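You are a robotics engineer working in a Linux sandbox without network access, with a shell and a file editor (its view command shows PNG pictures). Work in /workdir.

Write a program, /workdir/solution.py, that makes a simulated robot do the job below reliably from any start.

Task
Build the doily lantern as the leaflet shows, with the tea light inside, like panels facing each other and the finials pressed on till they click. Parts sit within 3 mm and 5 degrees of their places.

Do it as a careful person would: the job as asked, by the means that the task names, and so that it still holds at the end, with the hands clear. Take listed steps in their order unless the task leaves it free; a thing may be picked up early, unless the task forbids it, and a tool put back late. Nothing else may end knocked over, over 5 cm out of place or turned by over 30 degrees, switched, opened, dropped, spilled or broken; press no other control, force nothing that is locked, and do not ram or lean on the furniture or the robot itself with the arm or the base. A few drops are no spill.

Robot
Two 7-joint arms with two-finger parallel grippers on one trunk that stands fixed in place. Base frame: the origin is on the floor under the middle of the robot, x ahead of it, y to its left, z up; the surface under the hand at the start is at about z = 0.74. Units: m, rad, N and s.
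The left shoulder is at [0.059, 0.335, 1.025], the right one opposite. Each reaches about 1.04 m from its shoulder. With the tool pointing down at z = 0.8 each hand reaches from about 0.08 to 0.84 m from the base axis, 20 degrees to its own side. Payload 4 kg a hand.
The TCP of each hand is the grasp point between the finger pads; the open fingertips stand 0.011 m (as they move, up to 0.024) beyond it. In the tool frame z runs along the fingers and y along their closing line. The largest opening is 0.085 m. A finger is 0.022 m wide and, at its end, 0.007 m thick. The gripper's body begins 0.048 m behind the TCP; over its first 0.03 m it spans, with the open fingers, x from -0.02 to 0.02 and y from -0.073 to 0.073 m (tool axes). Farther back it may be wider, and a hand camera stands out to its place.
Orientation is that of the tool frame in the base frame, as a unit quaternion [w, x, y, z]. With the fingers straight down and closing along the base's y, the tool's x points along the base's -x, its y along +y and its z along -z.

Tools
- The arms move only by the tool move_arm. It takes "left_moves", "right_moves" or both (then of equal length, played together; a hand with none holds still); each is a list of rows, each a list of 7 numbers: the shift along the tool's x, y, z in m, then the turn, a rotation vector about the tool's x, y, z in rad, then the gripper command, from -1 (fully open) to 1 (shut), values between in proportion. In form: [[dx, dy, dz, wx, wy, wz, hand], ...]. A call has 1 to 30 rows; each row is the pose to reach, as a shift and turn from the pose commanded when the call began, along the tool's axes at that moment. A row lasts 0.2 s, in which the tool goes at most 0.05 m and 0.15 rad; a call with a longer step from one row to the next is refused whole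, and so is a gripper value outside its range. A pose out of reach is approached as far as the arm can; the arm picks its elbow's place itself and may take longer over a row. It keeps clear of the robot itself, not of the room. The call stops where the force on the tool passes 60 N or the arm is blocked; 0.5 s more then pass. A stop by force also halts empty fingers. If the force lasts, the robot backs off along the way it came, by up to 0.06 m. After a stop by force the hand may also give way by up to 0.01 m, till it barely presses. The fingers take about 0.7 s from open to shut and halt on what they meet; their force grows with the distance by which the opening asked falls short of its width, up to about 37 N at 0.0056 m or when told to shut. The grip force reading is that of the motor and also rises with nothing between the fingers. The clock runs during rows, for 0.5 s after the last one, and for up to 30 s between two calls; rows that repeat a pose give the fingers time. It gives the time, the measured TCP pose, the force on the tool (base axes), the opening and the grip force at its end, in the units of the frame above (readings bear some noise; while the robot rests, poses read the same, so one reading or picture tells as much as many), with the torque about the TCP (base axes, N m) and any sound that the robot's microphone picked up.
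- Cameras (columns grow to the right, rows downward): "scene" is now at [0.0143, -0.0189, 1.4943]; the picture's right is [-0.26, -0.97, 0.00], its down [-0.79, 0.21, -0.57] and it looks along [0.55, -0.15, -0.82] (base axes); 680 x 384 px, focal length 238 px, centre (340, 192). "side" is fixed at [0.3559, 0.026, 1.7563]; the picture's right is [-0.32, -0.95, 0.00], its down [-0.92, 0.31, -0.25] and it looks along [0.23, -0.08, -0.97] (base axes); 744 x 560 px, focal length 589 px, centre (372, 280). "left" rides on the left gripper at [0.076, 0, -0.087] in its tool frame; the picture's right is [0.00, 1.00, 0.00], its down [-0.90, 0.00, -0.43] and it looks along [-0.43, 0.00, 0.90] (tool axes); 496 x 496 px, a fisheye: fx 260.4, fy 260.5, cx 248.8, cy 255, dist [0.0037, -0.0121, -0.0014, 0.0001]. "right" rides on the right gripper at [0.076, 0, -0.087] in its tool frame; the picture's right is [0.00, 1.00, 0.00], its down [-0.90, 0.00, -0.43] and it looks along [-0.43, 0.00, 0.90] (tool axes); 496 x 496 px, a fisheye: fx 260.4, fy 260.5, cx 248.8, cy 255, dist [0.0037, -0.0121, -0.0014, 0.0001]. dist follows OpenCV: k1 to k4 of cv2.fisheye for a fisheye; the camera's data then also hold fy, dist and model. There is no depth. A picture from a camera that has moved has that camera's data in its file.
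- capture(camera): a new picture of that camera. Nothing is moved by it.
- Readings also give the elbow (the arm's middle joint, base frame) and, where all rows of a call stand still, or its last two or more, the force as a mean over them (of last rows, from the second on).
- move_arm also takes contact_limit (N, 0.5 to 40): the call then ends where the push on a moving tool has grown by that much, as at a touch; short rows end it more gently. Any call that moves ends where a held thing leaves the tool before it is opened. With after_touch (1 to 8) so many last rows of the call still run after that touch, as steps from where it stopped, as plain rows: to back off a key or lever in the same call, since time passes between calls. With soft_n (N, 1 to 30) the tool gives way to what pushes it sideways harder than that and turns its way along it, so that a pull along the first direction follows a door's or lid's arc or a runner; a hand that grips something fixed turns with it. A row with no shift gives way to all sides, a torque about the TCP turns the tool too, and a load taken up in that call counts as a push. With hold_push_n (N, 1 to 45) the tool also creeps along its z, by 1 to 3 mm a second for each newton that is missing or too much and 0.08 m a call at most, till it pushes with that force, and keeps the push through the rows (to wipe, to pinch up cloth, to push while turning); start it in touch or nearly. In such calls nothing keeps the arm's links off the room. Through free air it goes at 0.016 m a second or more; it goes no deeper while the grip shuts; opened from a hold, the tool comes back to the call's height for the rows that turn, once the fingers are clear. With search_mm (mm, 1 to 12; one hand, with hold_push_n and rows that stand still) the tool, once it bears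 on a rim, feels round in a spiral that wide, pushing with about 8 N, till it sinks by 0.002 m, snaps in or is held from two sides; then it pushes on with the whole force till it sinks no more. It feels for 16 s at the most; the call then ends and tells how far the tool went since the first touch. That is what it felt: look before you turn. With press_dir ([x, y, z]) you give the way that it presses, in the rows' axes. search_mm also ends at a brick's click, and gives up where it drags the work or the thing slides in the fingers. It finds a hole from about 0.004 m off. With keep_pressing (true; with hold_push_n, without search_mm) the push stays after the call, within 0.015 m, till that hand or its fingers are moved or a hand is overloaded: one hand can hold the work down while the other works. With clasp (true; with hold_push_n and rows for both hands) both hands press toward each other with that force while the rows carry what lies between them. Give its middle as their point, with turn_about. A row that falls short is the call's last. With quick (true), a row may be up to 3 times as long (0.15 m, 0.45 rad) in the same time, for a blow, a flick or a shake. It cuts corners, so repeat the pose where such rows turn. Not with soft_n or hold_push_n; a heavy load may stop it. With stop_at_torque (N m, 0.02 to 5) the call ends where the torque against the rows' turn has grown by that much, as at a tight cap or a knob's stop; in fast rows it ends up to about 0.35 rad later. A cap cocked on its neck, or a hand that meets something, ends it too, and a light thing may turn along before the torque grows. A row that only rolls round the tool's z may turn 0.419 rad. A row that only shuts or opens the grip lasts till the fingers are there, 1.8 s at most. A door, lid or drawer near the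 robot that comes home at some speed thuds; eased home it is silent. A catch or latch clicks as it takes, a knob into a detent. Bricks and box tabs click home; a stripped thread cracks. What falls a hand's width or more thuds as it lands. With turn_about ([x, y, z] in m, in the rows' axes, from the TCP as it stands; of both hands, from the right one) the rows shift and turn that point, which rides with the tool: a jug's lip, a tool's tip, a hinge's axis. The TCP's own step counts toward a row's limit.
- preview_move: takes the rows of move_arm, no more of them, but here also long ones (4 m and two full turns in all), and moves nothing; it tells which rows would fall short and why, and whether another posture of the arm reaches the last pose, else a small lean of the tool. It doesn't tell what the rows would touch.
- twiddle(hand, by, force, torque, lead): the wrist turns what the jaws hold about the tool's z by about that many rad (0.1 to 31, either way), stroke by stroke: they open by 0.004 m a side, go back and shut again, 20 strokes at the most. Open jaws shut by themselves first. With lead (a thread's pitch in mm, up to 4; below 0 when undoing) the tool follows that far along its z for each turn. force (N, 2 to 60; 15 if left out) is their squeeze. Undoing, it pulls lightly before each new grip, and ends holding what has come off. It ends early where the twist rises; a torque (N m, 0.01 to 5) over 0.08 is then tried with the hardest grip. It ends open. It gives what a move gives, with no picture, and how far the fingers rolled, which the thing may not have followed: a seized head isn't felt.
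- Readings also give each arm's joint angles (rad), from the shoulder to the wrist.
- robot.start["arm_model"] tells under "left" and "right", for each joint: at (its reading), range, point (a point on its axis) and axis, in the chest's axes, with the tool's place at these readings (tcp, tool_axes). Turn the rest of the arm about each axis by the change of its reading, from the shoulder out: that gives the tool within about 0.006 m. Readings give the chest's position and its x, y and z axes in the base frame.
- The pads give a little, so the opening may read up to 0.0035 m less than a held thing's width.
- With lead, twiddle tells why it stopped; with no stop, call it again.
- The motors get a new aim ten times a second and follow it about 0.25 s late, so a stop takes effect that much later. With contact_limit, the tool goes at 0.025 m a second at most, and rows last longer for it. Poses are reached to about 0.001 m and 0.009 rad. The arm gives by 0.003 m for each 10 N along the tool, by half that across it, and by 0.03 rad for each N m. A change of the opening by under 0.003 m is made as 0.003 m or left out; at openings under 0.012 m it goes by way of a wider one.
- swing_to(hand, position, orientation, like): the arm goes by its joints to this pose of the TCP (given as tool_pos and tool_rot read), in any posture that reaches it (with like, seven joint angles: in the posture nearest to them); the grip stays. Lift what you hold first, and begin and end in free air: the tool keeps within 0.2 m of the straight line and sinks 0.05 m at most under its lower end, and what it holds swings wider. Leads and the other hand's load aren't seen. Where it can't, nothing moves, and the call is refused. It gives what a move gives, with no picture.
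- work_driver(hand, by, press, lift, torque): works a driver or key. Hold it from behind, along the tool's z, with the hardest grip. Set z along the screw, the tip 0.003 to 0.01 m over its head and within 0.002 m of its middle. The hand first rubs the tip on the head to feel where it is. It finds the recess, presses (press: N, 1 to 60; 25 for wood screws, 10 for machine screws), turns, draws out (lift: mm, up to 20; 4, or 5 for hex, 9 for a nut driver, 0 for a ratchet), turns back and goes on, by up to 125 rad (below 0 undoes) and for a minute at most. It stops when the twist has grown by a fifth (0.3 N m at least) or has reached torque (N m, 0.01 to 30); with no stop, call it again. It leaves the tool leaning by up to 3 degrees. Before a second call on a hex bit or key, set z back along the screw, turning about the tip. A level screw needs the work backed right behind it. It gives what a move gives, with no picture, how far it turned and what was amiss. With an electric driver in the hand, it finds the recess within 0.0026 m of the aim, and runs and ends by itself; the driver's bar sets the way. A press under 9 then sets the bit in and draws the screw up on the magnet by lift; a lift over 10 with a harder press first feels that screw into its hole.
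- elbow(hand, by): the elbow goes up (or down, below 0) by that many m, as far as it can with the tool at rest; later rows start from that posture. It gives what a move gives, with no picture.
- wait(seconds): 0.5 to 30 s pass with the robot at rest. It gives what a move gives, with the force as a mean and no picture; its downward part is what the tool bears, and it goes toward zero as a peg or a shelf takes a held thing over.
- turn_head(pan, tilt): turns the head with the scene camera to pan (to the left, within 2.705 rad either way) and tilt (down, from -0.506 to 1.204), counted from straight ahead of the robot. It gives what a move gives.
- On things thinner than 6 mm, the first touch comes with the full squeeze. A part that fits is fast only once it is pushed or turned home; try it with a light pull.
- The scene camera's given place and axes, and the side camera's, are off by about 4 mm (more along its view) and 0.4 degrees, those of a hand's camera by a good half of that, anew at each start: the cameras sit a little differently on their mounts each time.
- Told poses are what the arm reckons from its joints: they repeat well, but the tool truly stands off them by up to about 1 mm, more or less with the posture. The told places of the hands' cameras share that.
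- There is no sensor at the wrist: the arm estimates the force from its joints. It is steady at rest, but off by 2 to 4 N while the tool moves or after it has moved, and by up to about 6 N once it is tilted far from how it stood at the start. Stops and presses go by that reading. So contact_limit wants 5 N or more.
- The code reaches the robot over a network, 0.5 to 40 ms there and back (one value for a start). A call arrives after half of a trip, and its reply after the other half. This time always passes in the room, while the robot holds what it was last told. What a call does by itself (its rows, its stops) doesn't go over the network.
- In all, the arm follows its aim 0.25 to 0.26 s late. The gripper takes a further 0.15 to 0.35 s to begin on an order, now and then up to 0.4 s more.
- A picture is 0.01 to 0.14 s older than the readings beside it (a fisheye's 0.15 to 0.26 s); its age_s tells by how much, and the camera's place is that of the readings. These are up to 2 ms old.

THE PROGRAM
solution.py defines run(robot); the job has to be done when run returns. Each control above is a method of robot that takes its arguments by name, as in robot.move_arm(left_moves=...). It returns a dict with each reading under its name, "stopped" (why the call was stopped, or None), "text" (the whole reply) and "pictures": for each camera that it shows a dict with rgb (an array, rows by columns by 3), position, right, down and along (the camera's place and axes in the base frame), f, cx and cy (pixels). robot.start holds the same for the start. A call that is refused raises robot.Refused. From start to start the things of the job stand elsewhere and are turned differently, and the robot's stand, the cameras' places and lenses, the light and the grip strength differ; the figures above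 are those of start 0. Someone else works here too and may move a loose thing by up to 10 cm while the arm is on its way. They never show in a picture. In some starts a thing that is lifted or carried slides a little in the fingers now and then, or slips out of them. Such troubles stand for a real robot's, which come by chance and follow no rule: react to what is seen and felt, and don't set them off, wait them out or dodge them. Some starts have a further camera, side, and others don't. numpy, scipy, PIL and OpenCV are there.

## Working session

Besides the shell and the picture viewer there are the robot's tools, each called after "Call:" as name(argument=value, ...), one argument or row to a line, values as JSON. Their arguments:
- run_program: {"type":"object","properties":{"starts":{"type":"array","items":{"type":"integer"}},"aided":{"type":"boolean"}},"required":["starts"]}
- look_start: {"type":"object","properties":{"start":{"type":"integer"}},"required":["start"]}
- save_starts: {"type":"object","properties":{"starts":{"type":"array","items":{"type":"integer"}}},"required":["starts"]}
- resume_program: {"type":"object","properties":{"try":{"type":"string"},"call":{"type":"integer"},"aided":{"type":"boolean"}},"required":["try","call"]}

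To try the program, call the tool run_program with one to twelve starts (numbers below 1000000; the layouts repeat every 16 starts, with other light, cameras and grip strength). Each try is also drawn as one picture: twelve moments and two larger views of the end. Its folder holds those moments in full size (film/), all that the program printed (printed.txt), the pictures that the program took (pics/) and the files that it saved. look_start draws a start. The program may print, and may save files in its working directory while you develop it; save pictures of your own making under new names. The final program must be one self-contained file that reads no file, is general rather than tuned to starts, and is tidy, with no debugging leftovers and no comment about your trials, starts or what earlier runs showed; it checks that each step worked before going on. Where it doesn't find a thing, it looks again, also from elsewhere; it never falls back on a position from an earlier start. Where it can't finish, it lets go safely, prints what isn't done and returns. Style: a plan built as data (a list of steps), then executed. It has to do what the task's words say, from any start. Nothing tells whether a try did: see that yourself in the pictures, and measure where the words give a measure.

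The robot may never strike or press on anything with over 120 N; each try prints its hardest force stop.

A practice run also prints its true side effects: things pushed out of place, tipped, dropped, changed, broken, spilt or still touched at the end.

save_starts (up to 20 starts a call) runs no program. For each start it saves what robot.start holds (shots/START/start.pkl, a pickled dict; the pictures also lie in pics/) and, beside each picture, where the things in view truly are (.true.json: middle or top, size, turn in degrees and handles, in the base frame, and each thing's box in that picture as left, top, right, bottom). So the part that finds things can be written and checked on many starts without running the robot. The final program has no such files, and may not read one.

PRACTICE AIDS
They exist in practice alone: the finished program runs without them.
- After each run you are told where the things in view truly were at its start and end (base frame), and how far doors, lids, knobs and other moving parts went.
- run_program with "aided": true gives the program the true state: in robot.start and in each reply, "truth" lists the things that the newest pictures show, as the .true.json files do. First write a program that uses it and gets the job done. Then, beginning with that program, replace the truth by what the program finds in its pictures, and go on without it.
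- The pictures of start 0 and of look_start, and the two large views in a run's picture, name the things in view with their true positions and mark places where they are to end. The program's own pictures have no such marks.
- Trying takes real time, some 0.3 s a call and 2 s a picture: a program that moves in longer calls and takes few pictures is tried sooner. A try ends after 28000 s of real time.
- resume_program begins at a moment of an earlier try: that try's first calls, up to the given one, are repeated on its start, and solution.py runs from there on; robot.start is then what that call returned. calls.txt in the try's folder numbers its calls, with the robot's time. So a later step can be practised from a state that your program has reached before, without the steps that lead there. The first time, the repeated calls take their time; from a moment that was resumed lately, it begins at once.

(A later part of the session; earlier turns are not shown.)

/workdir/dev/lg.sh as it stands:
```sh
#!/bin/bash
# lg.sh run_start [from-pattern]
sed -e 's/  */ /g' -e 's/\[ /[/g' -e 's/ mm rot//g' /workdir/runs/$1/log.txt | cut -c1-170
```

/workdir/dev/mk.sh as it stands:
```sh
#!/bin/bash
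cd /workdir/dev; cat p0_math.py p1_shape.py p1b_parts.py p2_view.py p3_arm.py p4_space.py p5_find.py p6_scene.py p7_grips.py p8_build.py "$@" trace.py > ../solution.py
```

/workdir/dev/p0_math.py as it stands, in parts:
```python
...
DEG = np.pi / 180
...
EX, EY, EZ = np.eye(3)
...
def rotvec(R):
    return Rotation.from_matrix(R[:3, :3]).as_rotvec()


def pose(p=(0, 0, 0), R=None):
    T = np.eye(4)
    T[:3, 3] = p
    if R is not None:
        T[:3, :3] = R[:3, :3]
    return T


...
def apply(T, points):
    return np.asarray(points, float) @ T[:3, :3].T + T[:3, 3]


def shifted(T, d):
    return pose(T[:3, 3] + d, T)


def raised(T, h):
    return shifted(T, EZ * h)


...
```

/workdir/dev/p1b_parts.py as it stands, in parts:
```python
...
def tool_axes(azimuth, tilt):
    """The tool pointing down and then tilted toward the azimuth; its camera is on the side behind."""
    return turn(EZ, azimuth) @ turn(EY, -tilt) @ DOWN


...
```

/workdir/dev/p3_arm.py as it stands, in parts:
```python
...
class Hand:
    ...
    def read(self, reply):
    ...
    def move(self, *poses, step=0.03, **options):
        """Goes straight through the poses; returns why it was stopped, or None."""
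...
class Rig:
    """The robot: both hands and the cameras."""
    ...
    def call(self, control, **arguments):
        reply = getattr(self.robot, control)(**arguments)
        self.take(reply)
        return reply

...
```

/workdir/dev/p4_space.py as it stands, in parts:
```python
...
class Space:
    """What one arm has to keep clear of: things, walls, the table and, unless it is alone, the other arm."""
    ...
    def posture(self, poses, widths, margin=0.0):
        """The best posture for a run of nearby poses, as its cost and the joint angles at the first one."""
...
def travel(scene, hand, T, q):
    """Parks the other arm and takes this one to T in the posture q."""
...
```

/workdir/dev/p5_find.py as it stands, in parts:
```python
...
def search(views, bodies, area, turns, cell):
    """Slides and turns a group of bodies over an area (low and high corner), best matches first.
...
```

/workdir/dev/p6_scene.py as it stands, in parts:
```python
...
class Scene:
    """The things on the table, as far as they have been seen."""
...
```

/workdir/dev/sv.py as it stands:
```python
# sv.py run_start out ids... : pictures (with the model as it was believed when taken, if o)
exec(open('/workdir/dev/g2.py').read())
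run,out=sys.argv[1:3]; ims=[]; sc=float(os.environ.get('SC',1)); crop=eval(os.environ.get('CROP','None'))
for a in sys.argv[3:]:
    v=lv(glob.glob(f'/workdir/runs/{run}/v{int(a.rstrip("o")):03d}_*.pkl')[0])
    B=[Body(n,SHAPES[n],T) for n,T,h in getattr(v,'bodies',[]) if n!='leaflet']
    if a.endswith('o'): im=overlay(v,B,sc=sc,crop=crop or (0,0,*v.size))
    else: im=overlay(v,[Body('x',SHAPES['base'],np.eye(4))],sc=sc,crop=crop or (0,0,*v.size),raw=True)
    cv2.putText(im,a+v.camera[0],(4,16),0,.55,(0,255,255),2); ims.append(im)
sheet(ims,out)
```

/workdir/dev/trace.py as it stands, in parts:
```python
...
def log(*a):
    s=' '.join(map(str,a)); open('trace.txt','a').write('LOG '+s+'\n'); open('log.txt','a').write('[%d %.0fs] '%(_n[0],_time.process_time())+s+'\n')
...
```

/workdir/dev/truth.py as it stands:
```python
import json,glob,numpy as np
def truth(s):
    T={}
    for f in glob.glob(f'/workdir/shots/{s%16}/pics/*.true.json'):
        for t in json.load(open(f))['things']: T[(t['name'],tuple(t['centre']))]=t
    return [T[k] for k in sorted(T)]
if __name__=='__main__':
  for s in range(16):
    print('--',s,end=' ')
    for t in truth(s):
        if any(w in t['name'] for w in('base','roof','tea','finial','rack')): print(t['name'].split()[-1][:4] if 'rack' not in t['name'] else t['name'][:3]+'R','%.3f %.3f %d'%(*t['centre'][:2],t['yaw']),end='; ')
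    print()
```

View /tmp/a.png

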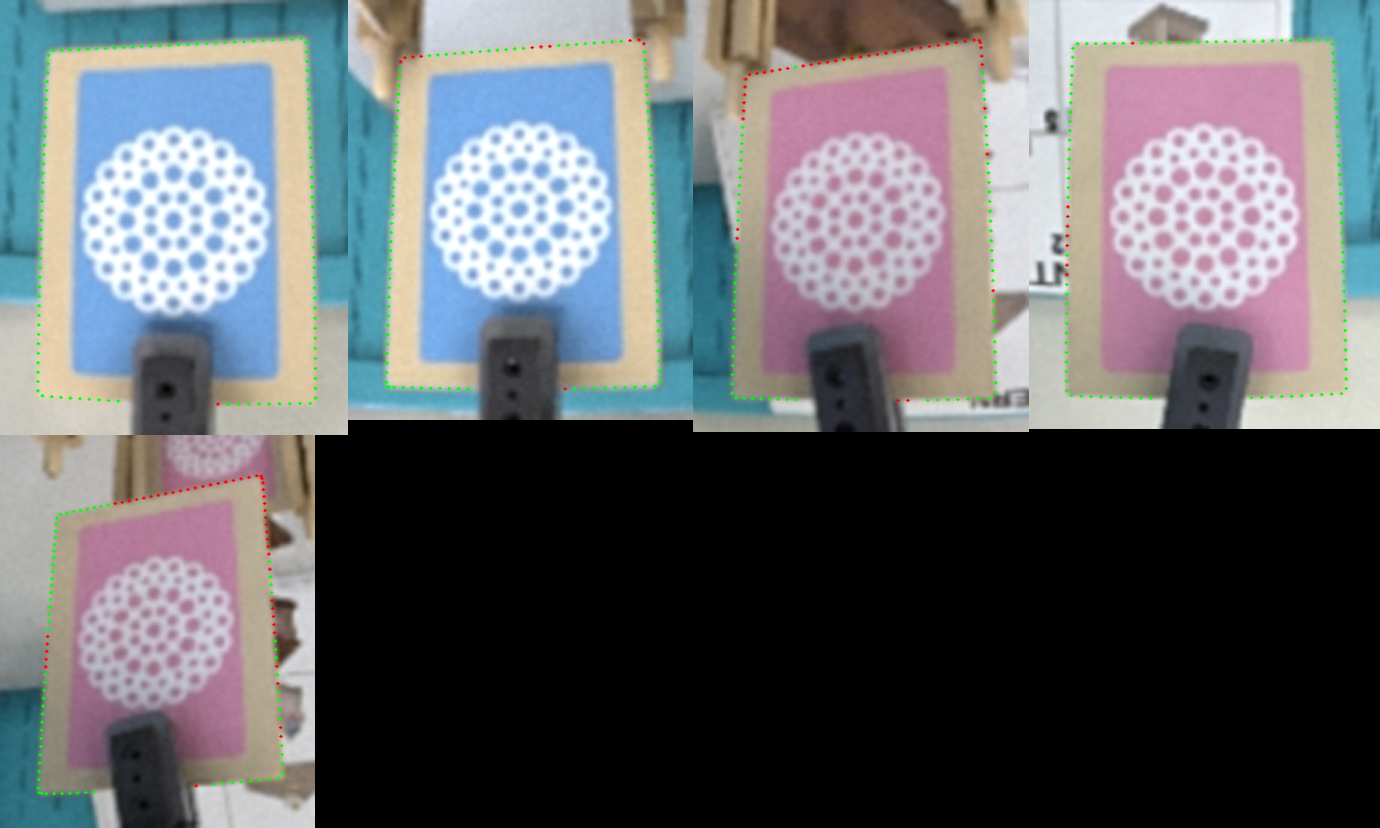

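```bash
cd /workdir/dev; python - <<'EOF'
p='sv.py'; s=open(p).read()
s=s.replace("""    v=lv(glob.glob(f'/workdir/runs/{run}/v{int(a.rstrip("o")):03d}_*.pkl')[0])""","""    v=V(run,int(a.rstrip('o')))""").replace("a+v.camera[0]","str(v.id)+v.camera[0]")
s=s.replace("ims=[];","ims=[]; os.path.exists(out) and os.remove(out);",1)
open(p,'w').write(s)
open('g2.py','a').write('''
import re
def V(run,i): return lv(min(glob.glob(f'/workdir/runs/{run}/v*.pkl'),key=lambda f:abs(int(re.search(r'/v(\\d+)_',f)[1])-i-.1)))
''')
EOF
python sv.py 010_start1 /tmp/a.png 467 468 478 570 571 592
```

```text
(no output)
```

View /tmp/a.png

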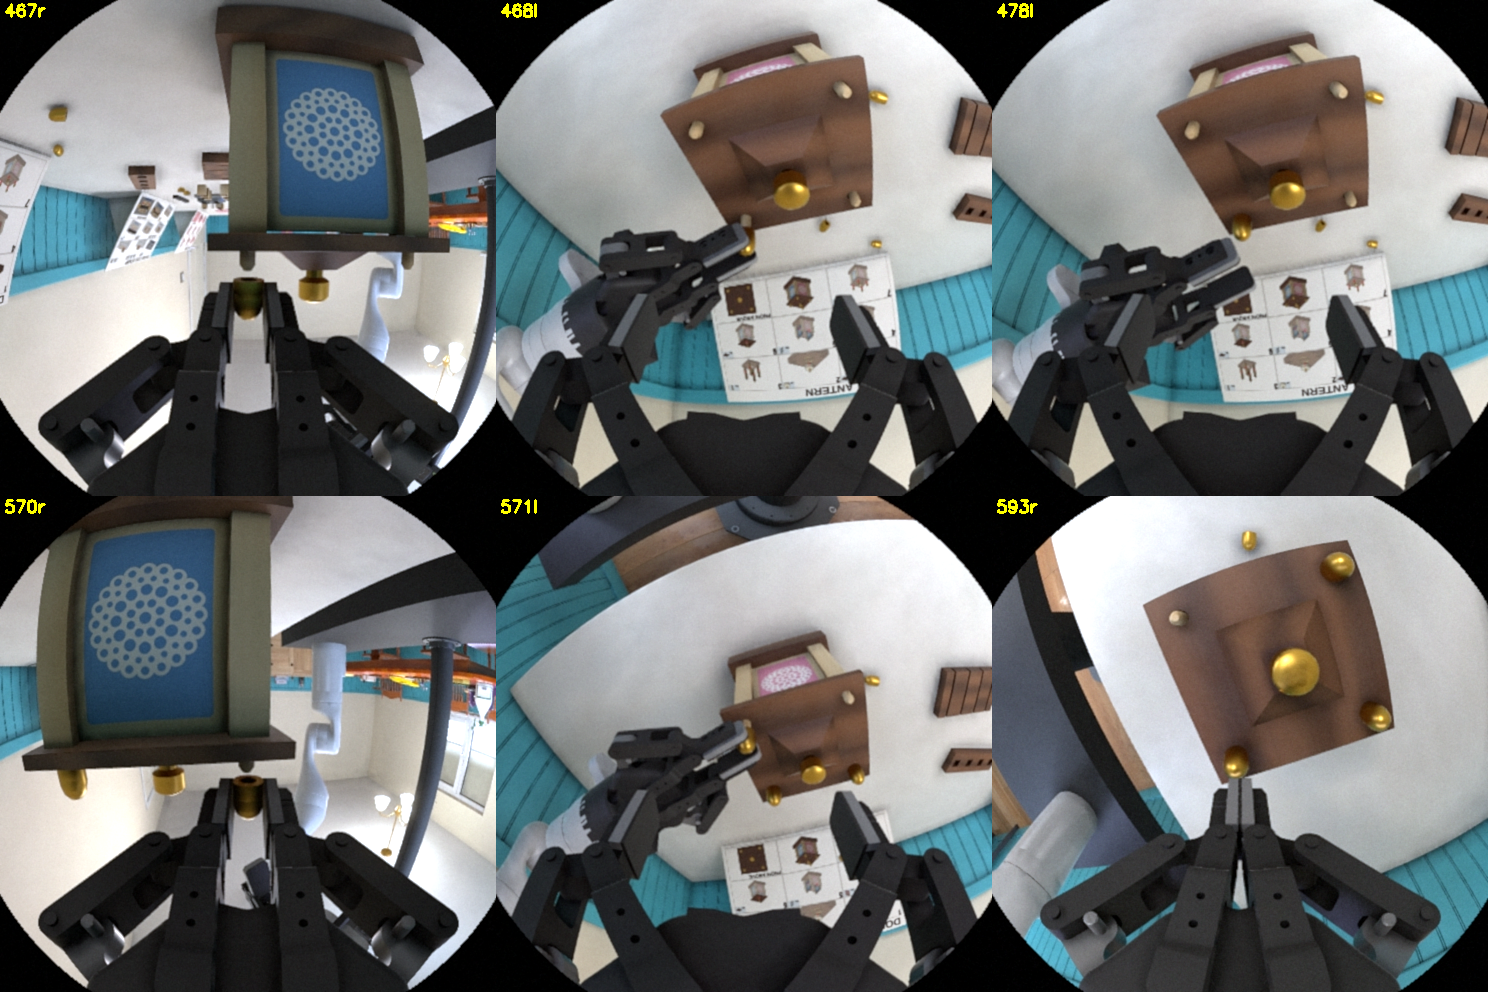

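```bash
cd /workdir
cd dev; cat > e6.py <<'EOF'
def run(robot):
    rig=Rig(robot); sc=Scene(rig); sc.bodies=[]; h=rig.right
    T=pose((.52,-.12,1.02),tool_axes(.3,10*DEG)); q=Space(sc,h,alone=True).posture([T],[.085])[1]; travel(sc,h,T,q)
    tip=EZ*.11
    def err(G): return '%s r%s'%(((apply(h.T,tip)-apply(G,tip))*1000).round(1).tolist(),(rotvec(h.T[:3,:3]@G[:3,:3].T)/DEG).round(2).tolist())
    def series(name,f,n):
        out=[]
        for i in range(n): G=f(i); out.append(err(G))
        log(name,'\n   '+'\n   '.join(out))
    def stay(n):
        def f(i): h.stay(n); return h.aim
        return f
    series('stay1',stay(1),6); series('stay8',stay(8),5)
    def down(d,step,**k):
        def f(i): h.move(raised(h.aim,-d),step=step,**k); return h.aim
        return f
    series('down1',down(.001,.001),8); series('down4/1',down(.004,.001,contact_limit=6),6); series('down4/4',down(.004,.004),6)
    series('up4/1',down(-.004,.001),4)
    def w(i): rig.call('wait',seconds=2); return h.aim
    series('wait',w,3)
    def side(d):
        def f(i): h.move(shifted(h.aim,EY*d)); return G0
        return f
    G0=h.aim; series('side.3',side(.0003),8); series('side-.3',side(-.0003),8)
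EOF
./mk.sh e6.py
```

```text
(no output)
```

Call:
run_program(
  starts=[2],
)

```text
start 2: the program ran to its end; ended at 64 s after 56 calls; force stops 0; side effects: none; picture: runs/011_start2/film.png
truly, at the start (base frame, m): lantern base middle [0.452, -0.011, 0.757], turned -66.0 degrees; lantern post middle [0.766, 0.269, 0.819], turned 76.0 degrees; lantern post middle [0.755, 0.222, 0.819], turned 76.0 degrees; lantern post middle [0.744, 0.176, 0.819], turned -14.0 degrees; lantern post middle [0.733, 0.129, 0.819], turned -104.0 degrees; tea light middle [0.635, -0.244, 0.758], turned 26.0 degrees; doily panel middle [0.579, 0.246, 0.799], turned 8.0 degrees; doily panel middle [0.589, 0.17, 0.799], turned 8.0 degrees; doily panel middle [0.584, 0.208, 0.799], turned 8.0 degrees; doily panel middle [0.594, 0.133, 0.799], turned 8.0 degrees; lantern roof middle [0.753, 0.014, 0.764], turned -91.0 degrees; brass finial middle [0.698, -0.147, 0.748], turned -87.0 degrees; brass finial middle [0.677, -0.1, 0.748], turned 43.0 degrees; brass finial middle [0.491, -0.162, 0.748], turned 162.0 degrees; brass finial middle [0.6, -0.135, 0.748], turned 59.0 degrees; panel rack middle [0.586, 0.192, 0.749], turned -82.0 degrees
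truly, at the end (base frame, m): lantern base middle [0.452, -0.011, 0.757], turned -66.0 degrees; lantern post middle [0.766, 0.269, 0.819], turned 76.0 degrees; lantern post middle [0.755, 0.222, 0.819], turned 76.0 degrees; lantern post middle [0.744, 0.176, 0.819], turned -14.0 degrees; lantern post middle [0.733, 0.129, 0.819], turned -104.0 degrees; tea light middle [0.635, -0.244, 0.758], turned 26.0 degrees; doily panel middle [0.579, 0.246, 0.799], turned 8.0 degrees; doily panel middle [0.589, 0.17, 0.799], turned 8.0 degrees; doily panel middle [0.584, 0.208, 0.799], turned 8.0 degrees; doily panel middle [0.594, 0.133, 0.799], turned 8.0 degrees; lantern roof middle [0.753, 0.014, 0.764], turned -91.0 degrees; brass finial middle [0.698, -0.147, 0.748], turned -87.0 degrees; brass finial middle [0.677, -0.1, 0.748], turned 43.0 degrees; brass finial middle [0.491, -0.162, 0.748], turned 162.0 degrees; brass finial middle [0.6, -0.135, 0.748], turned 59.0 degrees; letter l block middle [0.56, 0.405, 0.756], turned -97.0 degrees
```

```bash
cd /workdir; tr -d '\n' < runs/011_start2/log.txt | sed -e 's/\[[0-9]* [0-9]*s\]/\n/g' -e 's/, /,/g' -e 's/   / | /g'
```

```text
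 stay1 |  [0.1,-0.2,-0.4] r[-0.14,0.12,0.01] | [0.1,-0.1,-0.3] r[-0.14,0.12,0.01] | [0.1,-0.1,-0.3] r[-0.14,0.12,0.01] | [0.1,-0.2,-0.3] r[-0.14,0.12,0.01] | [0.1,-0.1,-0.3] r[-0.14,0.12,0.01] | [0.1,-0.1,-0.3] r[-0.14,0.12,0.01]
 stay8 |  [0.1,-0.1,-0.3] r[-0.14,0.12,0.01] | [0.1,-0.1,-0.3] r[-0.14,0.12,0.01] | [0.1,-0.2,-0.3] r[-0.14,0.12,0.01] | [0.1,-0.1,-0.3] r[-0.14,0.12,0.01] | [0.1,-0.2,-0.3] r[-0.14,0.12,0.01]
 down1 |  [0.1,-0.2,-0.2] r[-0.14,0.12,0.01] | [0.2,-0.2,-0.3] r[-0.14,0.12,0.01] | [0.2,-0.3,-0.3] r[-0.14,0.12,0.01] | [0.1,0.0,-0.2] r[-0.14,0.12,0.01] | [0.1,-0.1,-0.5] r[-0.14,0.12,0.01] | [0.2,-0.1,-0.5] r[-0.14,0.12,0.01] | [0.2,-0.1,0.4] r[-0.14,0.12,0.01] | [-0.0,-0.1,-0.6] r[-0.14,0.12,0.01]
 down4/1 |  [-0.3,0.1,-0.3] r[-0.15,0.23,0.01] | [-0.1,-0.3,-0.5] r[-0.15,0.23,0.01] | [-0.3,0.0,-0.3] r[-0.15,0.23,0.01] | [-0.6,0.0,0.2] r[-0.14,0.12,0.01] | [-0.7,-0.2,-0.2] r[-0.15,0.23,0.01] | [-0.3,-0.1,0.3] r[-0.14,0.12,0.01]
 down4/4 |  [0.1,0.0,0.5] r[-0.14,0.12,0.01] | [-0.5,-0.4,0.0] r[-0.15,0.23,0.01] | [-0.6,-0.2,0.1] r[-0.15,0.23,0.01] | [-0.4,0.1,0.2] r[-0.15,0.23,0.01] | [-0.3,-0.9,-0.1] r[-0.15,0.23,0.01] | [-0.4,0.2,0.1] r[-0.15,0.23,0.01]
 up4/1 |  [-0.5,0.0,0.2] r[-0.14,0.12,0.01] | [-0.3,0.1,0.5] r[-0.14,0.12,0.01] | [-0.5,-0.2,0.3] r[-0.14,0.12,0.01] | [-0.6,-0.5,0.4] r[-0.14,0.12,0.01]
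 wait |  [-0.7,-0.5,0.2] r[-0.14,0.12,0.01] | [-0.7,-0.5,0.2] r[-0.14,0.12,0.01] | [-0.7,-0.5,0.2] r[-0.14,0.12,0.01]
 side.3 |  [-0.7,-0.5,0.2] r[-0.14,0.12,0.01] | [-0.9,0.6,0.3] r[-0.14,0.12,0.01] | [-0.9,0.5,0.1] r[-0.14,0.12,0.01] | [-0.9,0.5,0.1] r[-0.14,0.12,0.01] | [-0.9,0.5,0.1] r[-0.14,0.12,0.01] | [-0.8,1.7,0.2] r[-0.14,0.12,0.01] | [-0.9,1.6,0.1] r[-0.14,0.12,0.01] | [-0.8,1.6,0.2] r[-0.14,0.12,0.01]
 side-.3 |  [-0.8,1.6,0.2] r[-0.14,0.12,0.01] | [-0.8,1.6,0.1] r[-0.14,0.12,0.01] | [-0.8,1.6,0.1] r[-0.14,0.12,0.01] | [-1.0,0.4,0.0] r[-0.15,0.23,0.01] | [-0.8,0.5,0.2] r[-0.14,0.12,0.01] | [-0.8,0.5,0.2] r[-0.14,0.12,0.01] | [-0.9,-0.7,-0.1] r[-0.15,0.23,0.01] | [-0.7,-0.6,0.2] r[-0.14,0.12,0.01]
```

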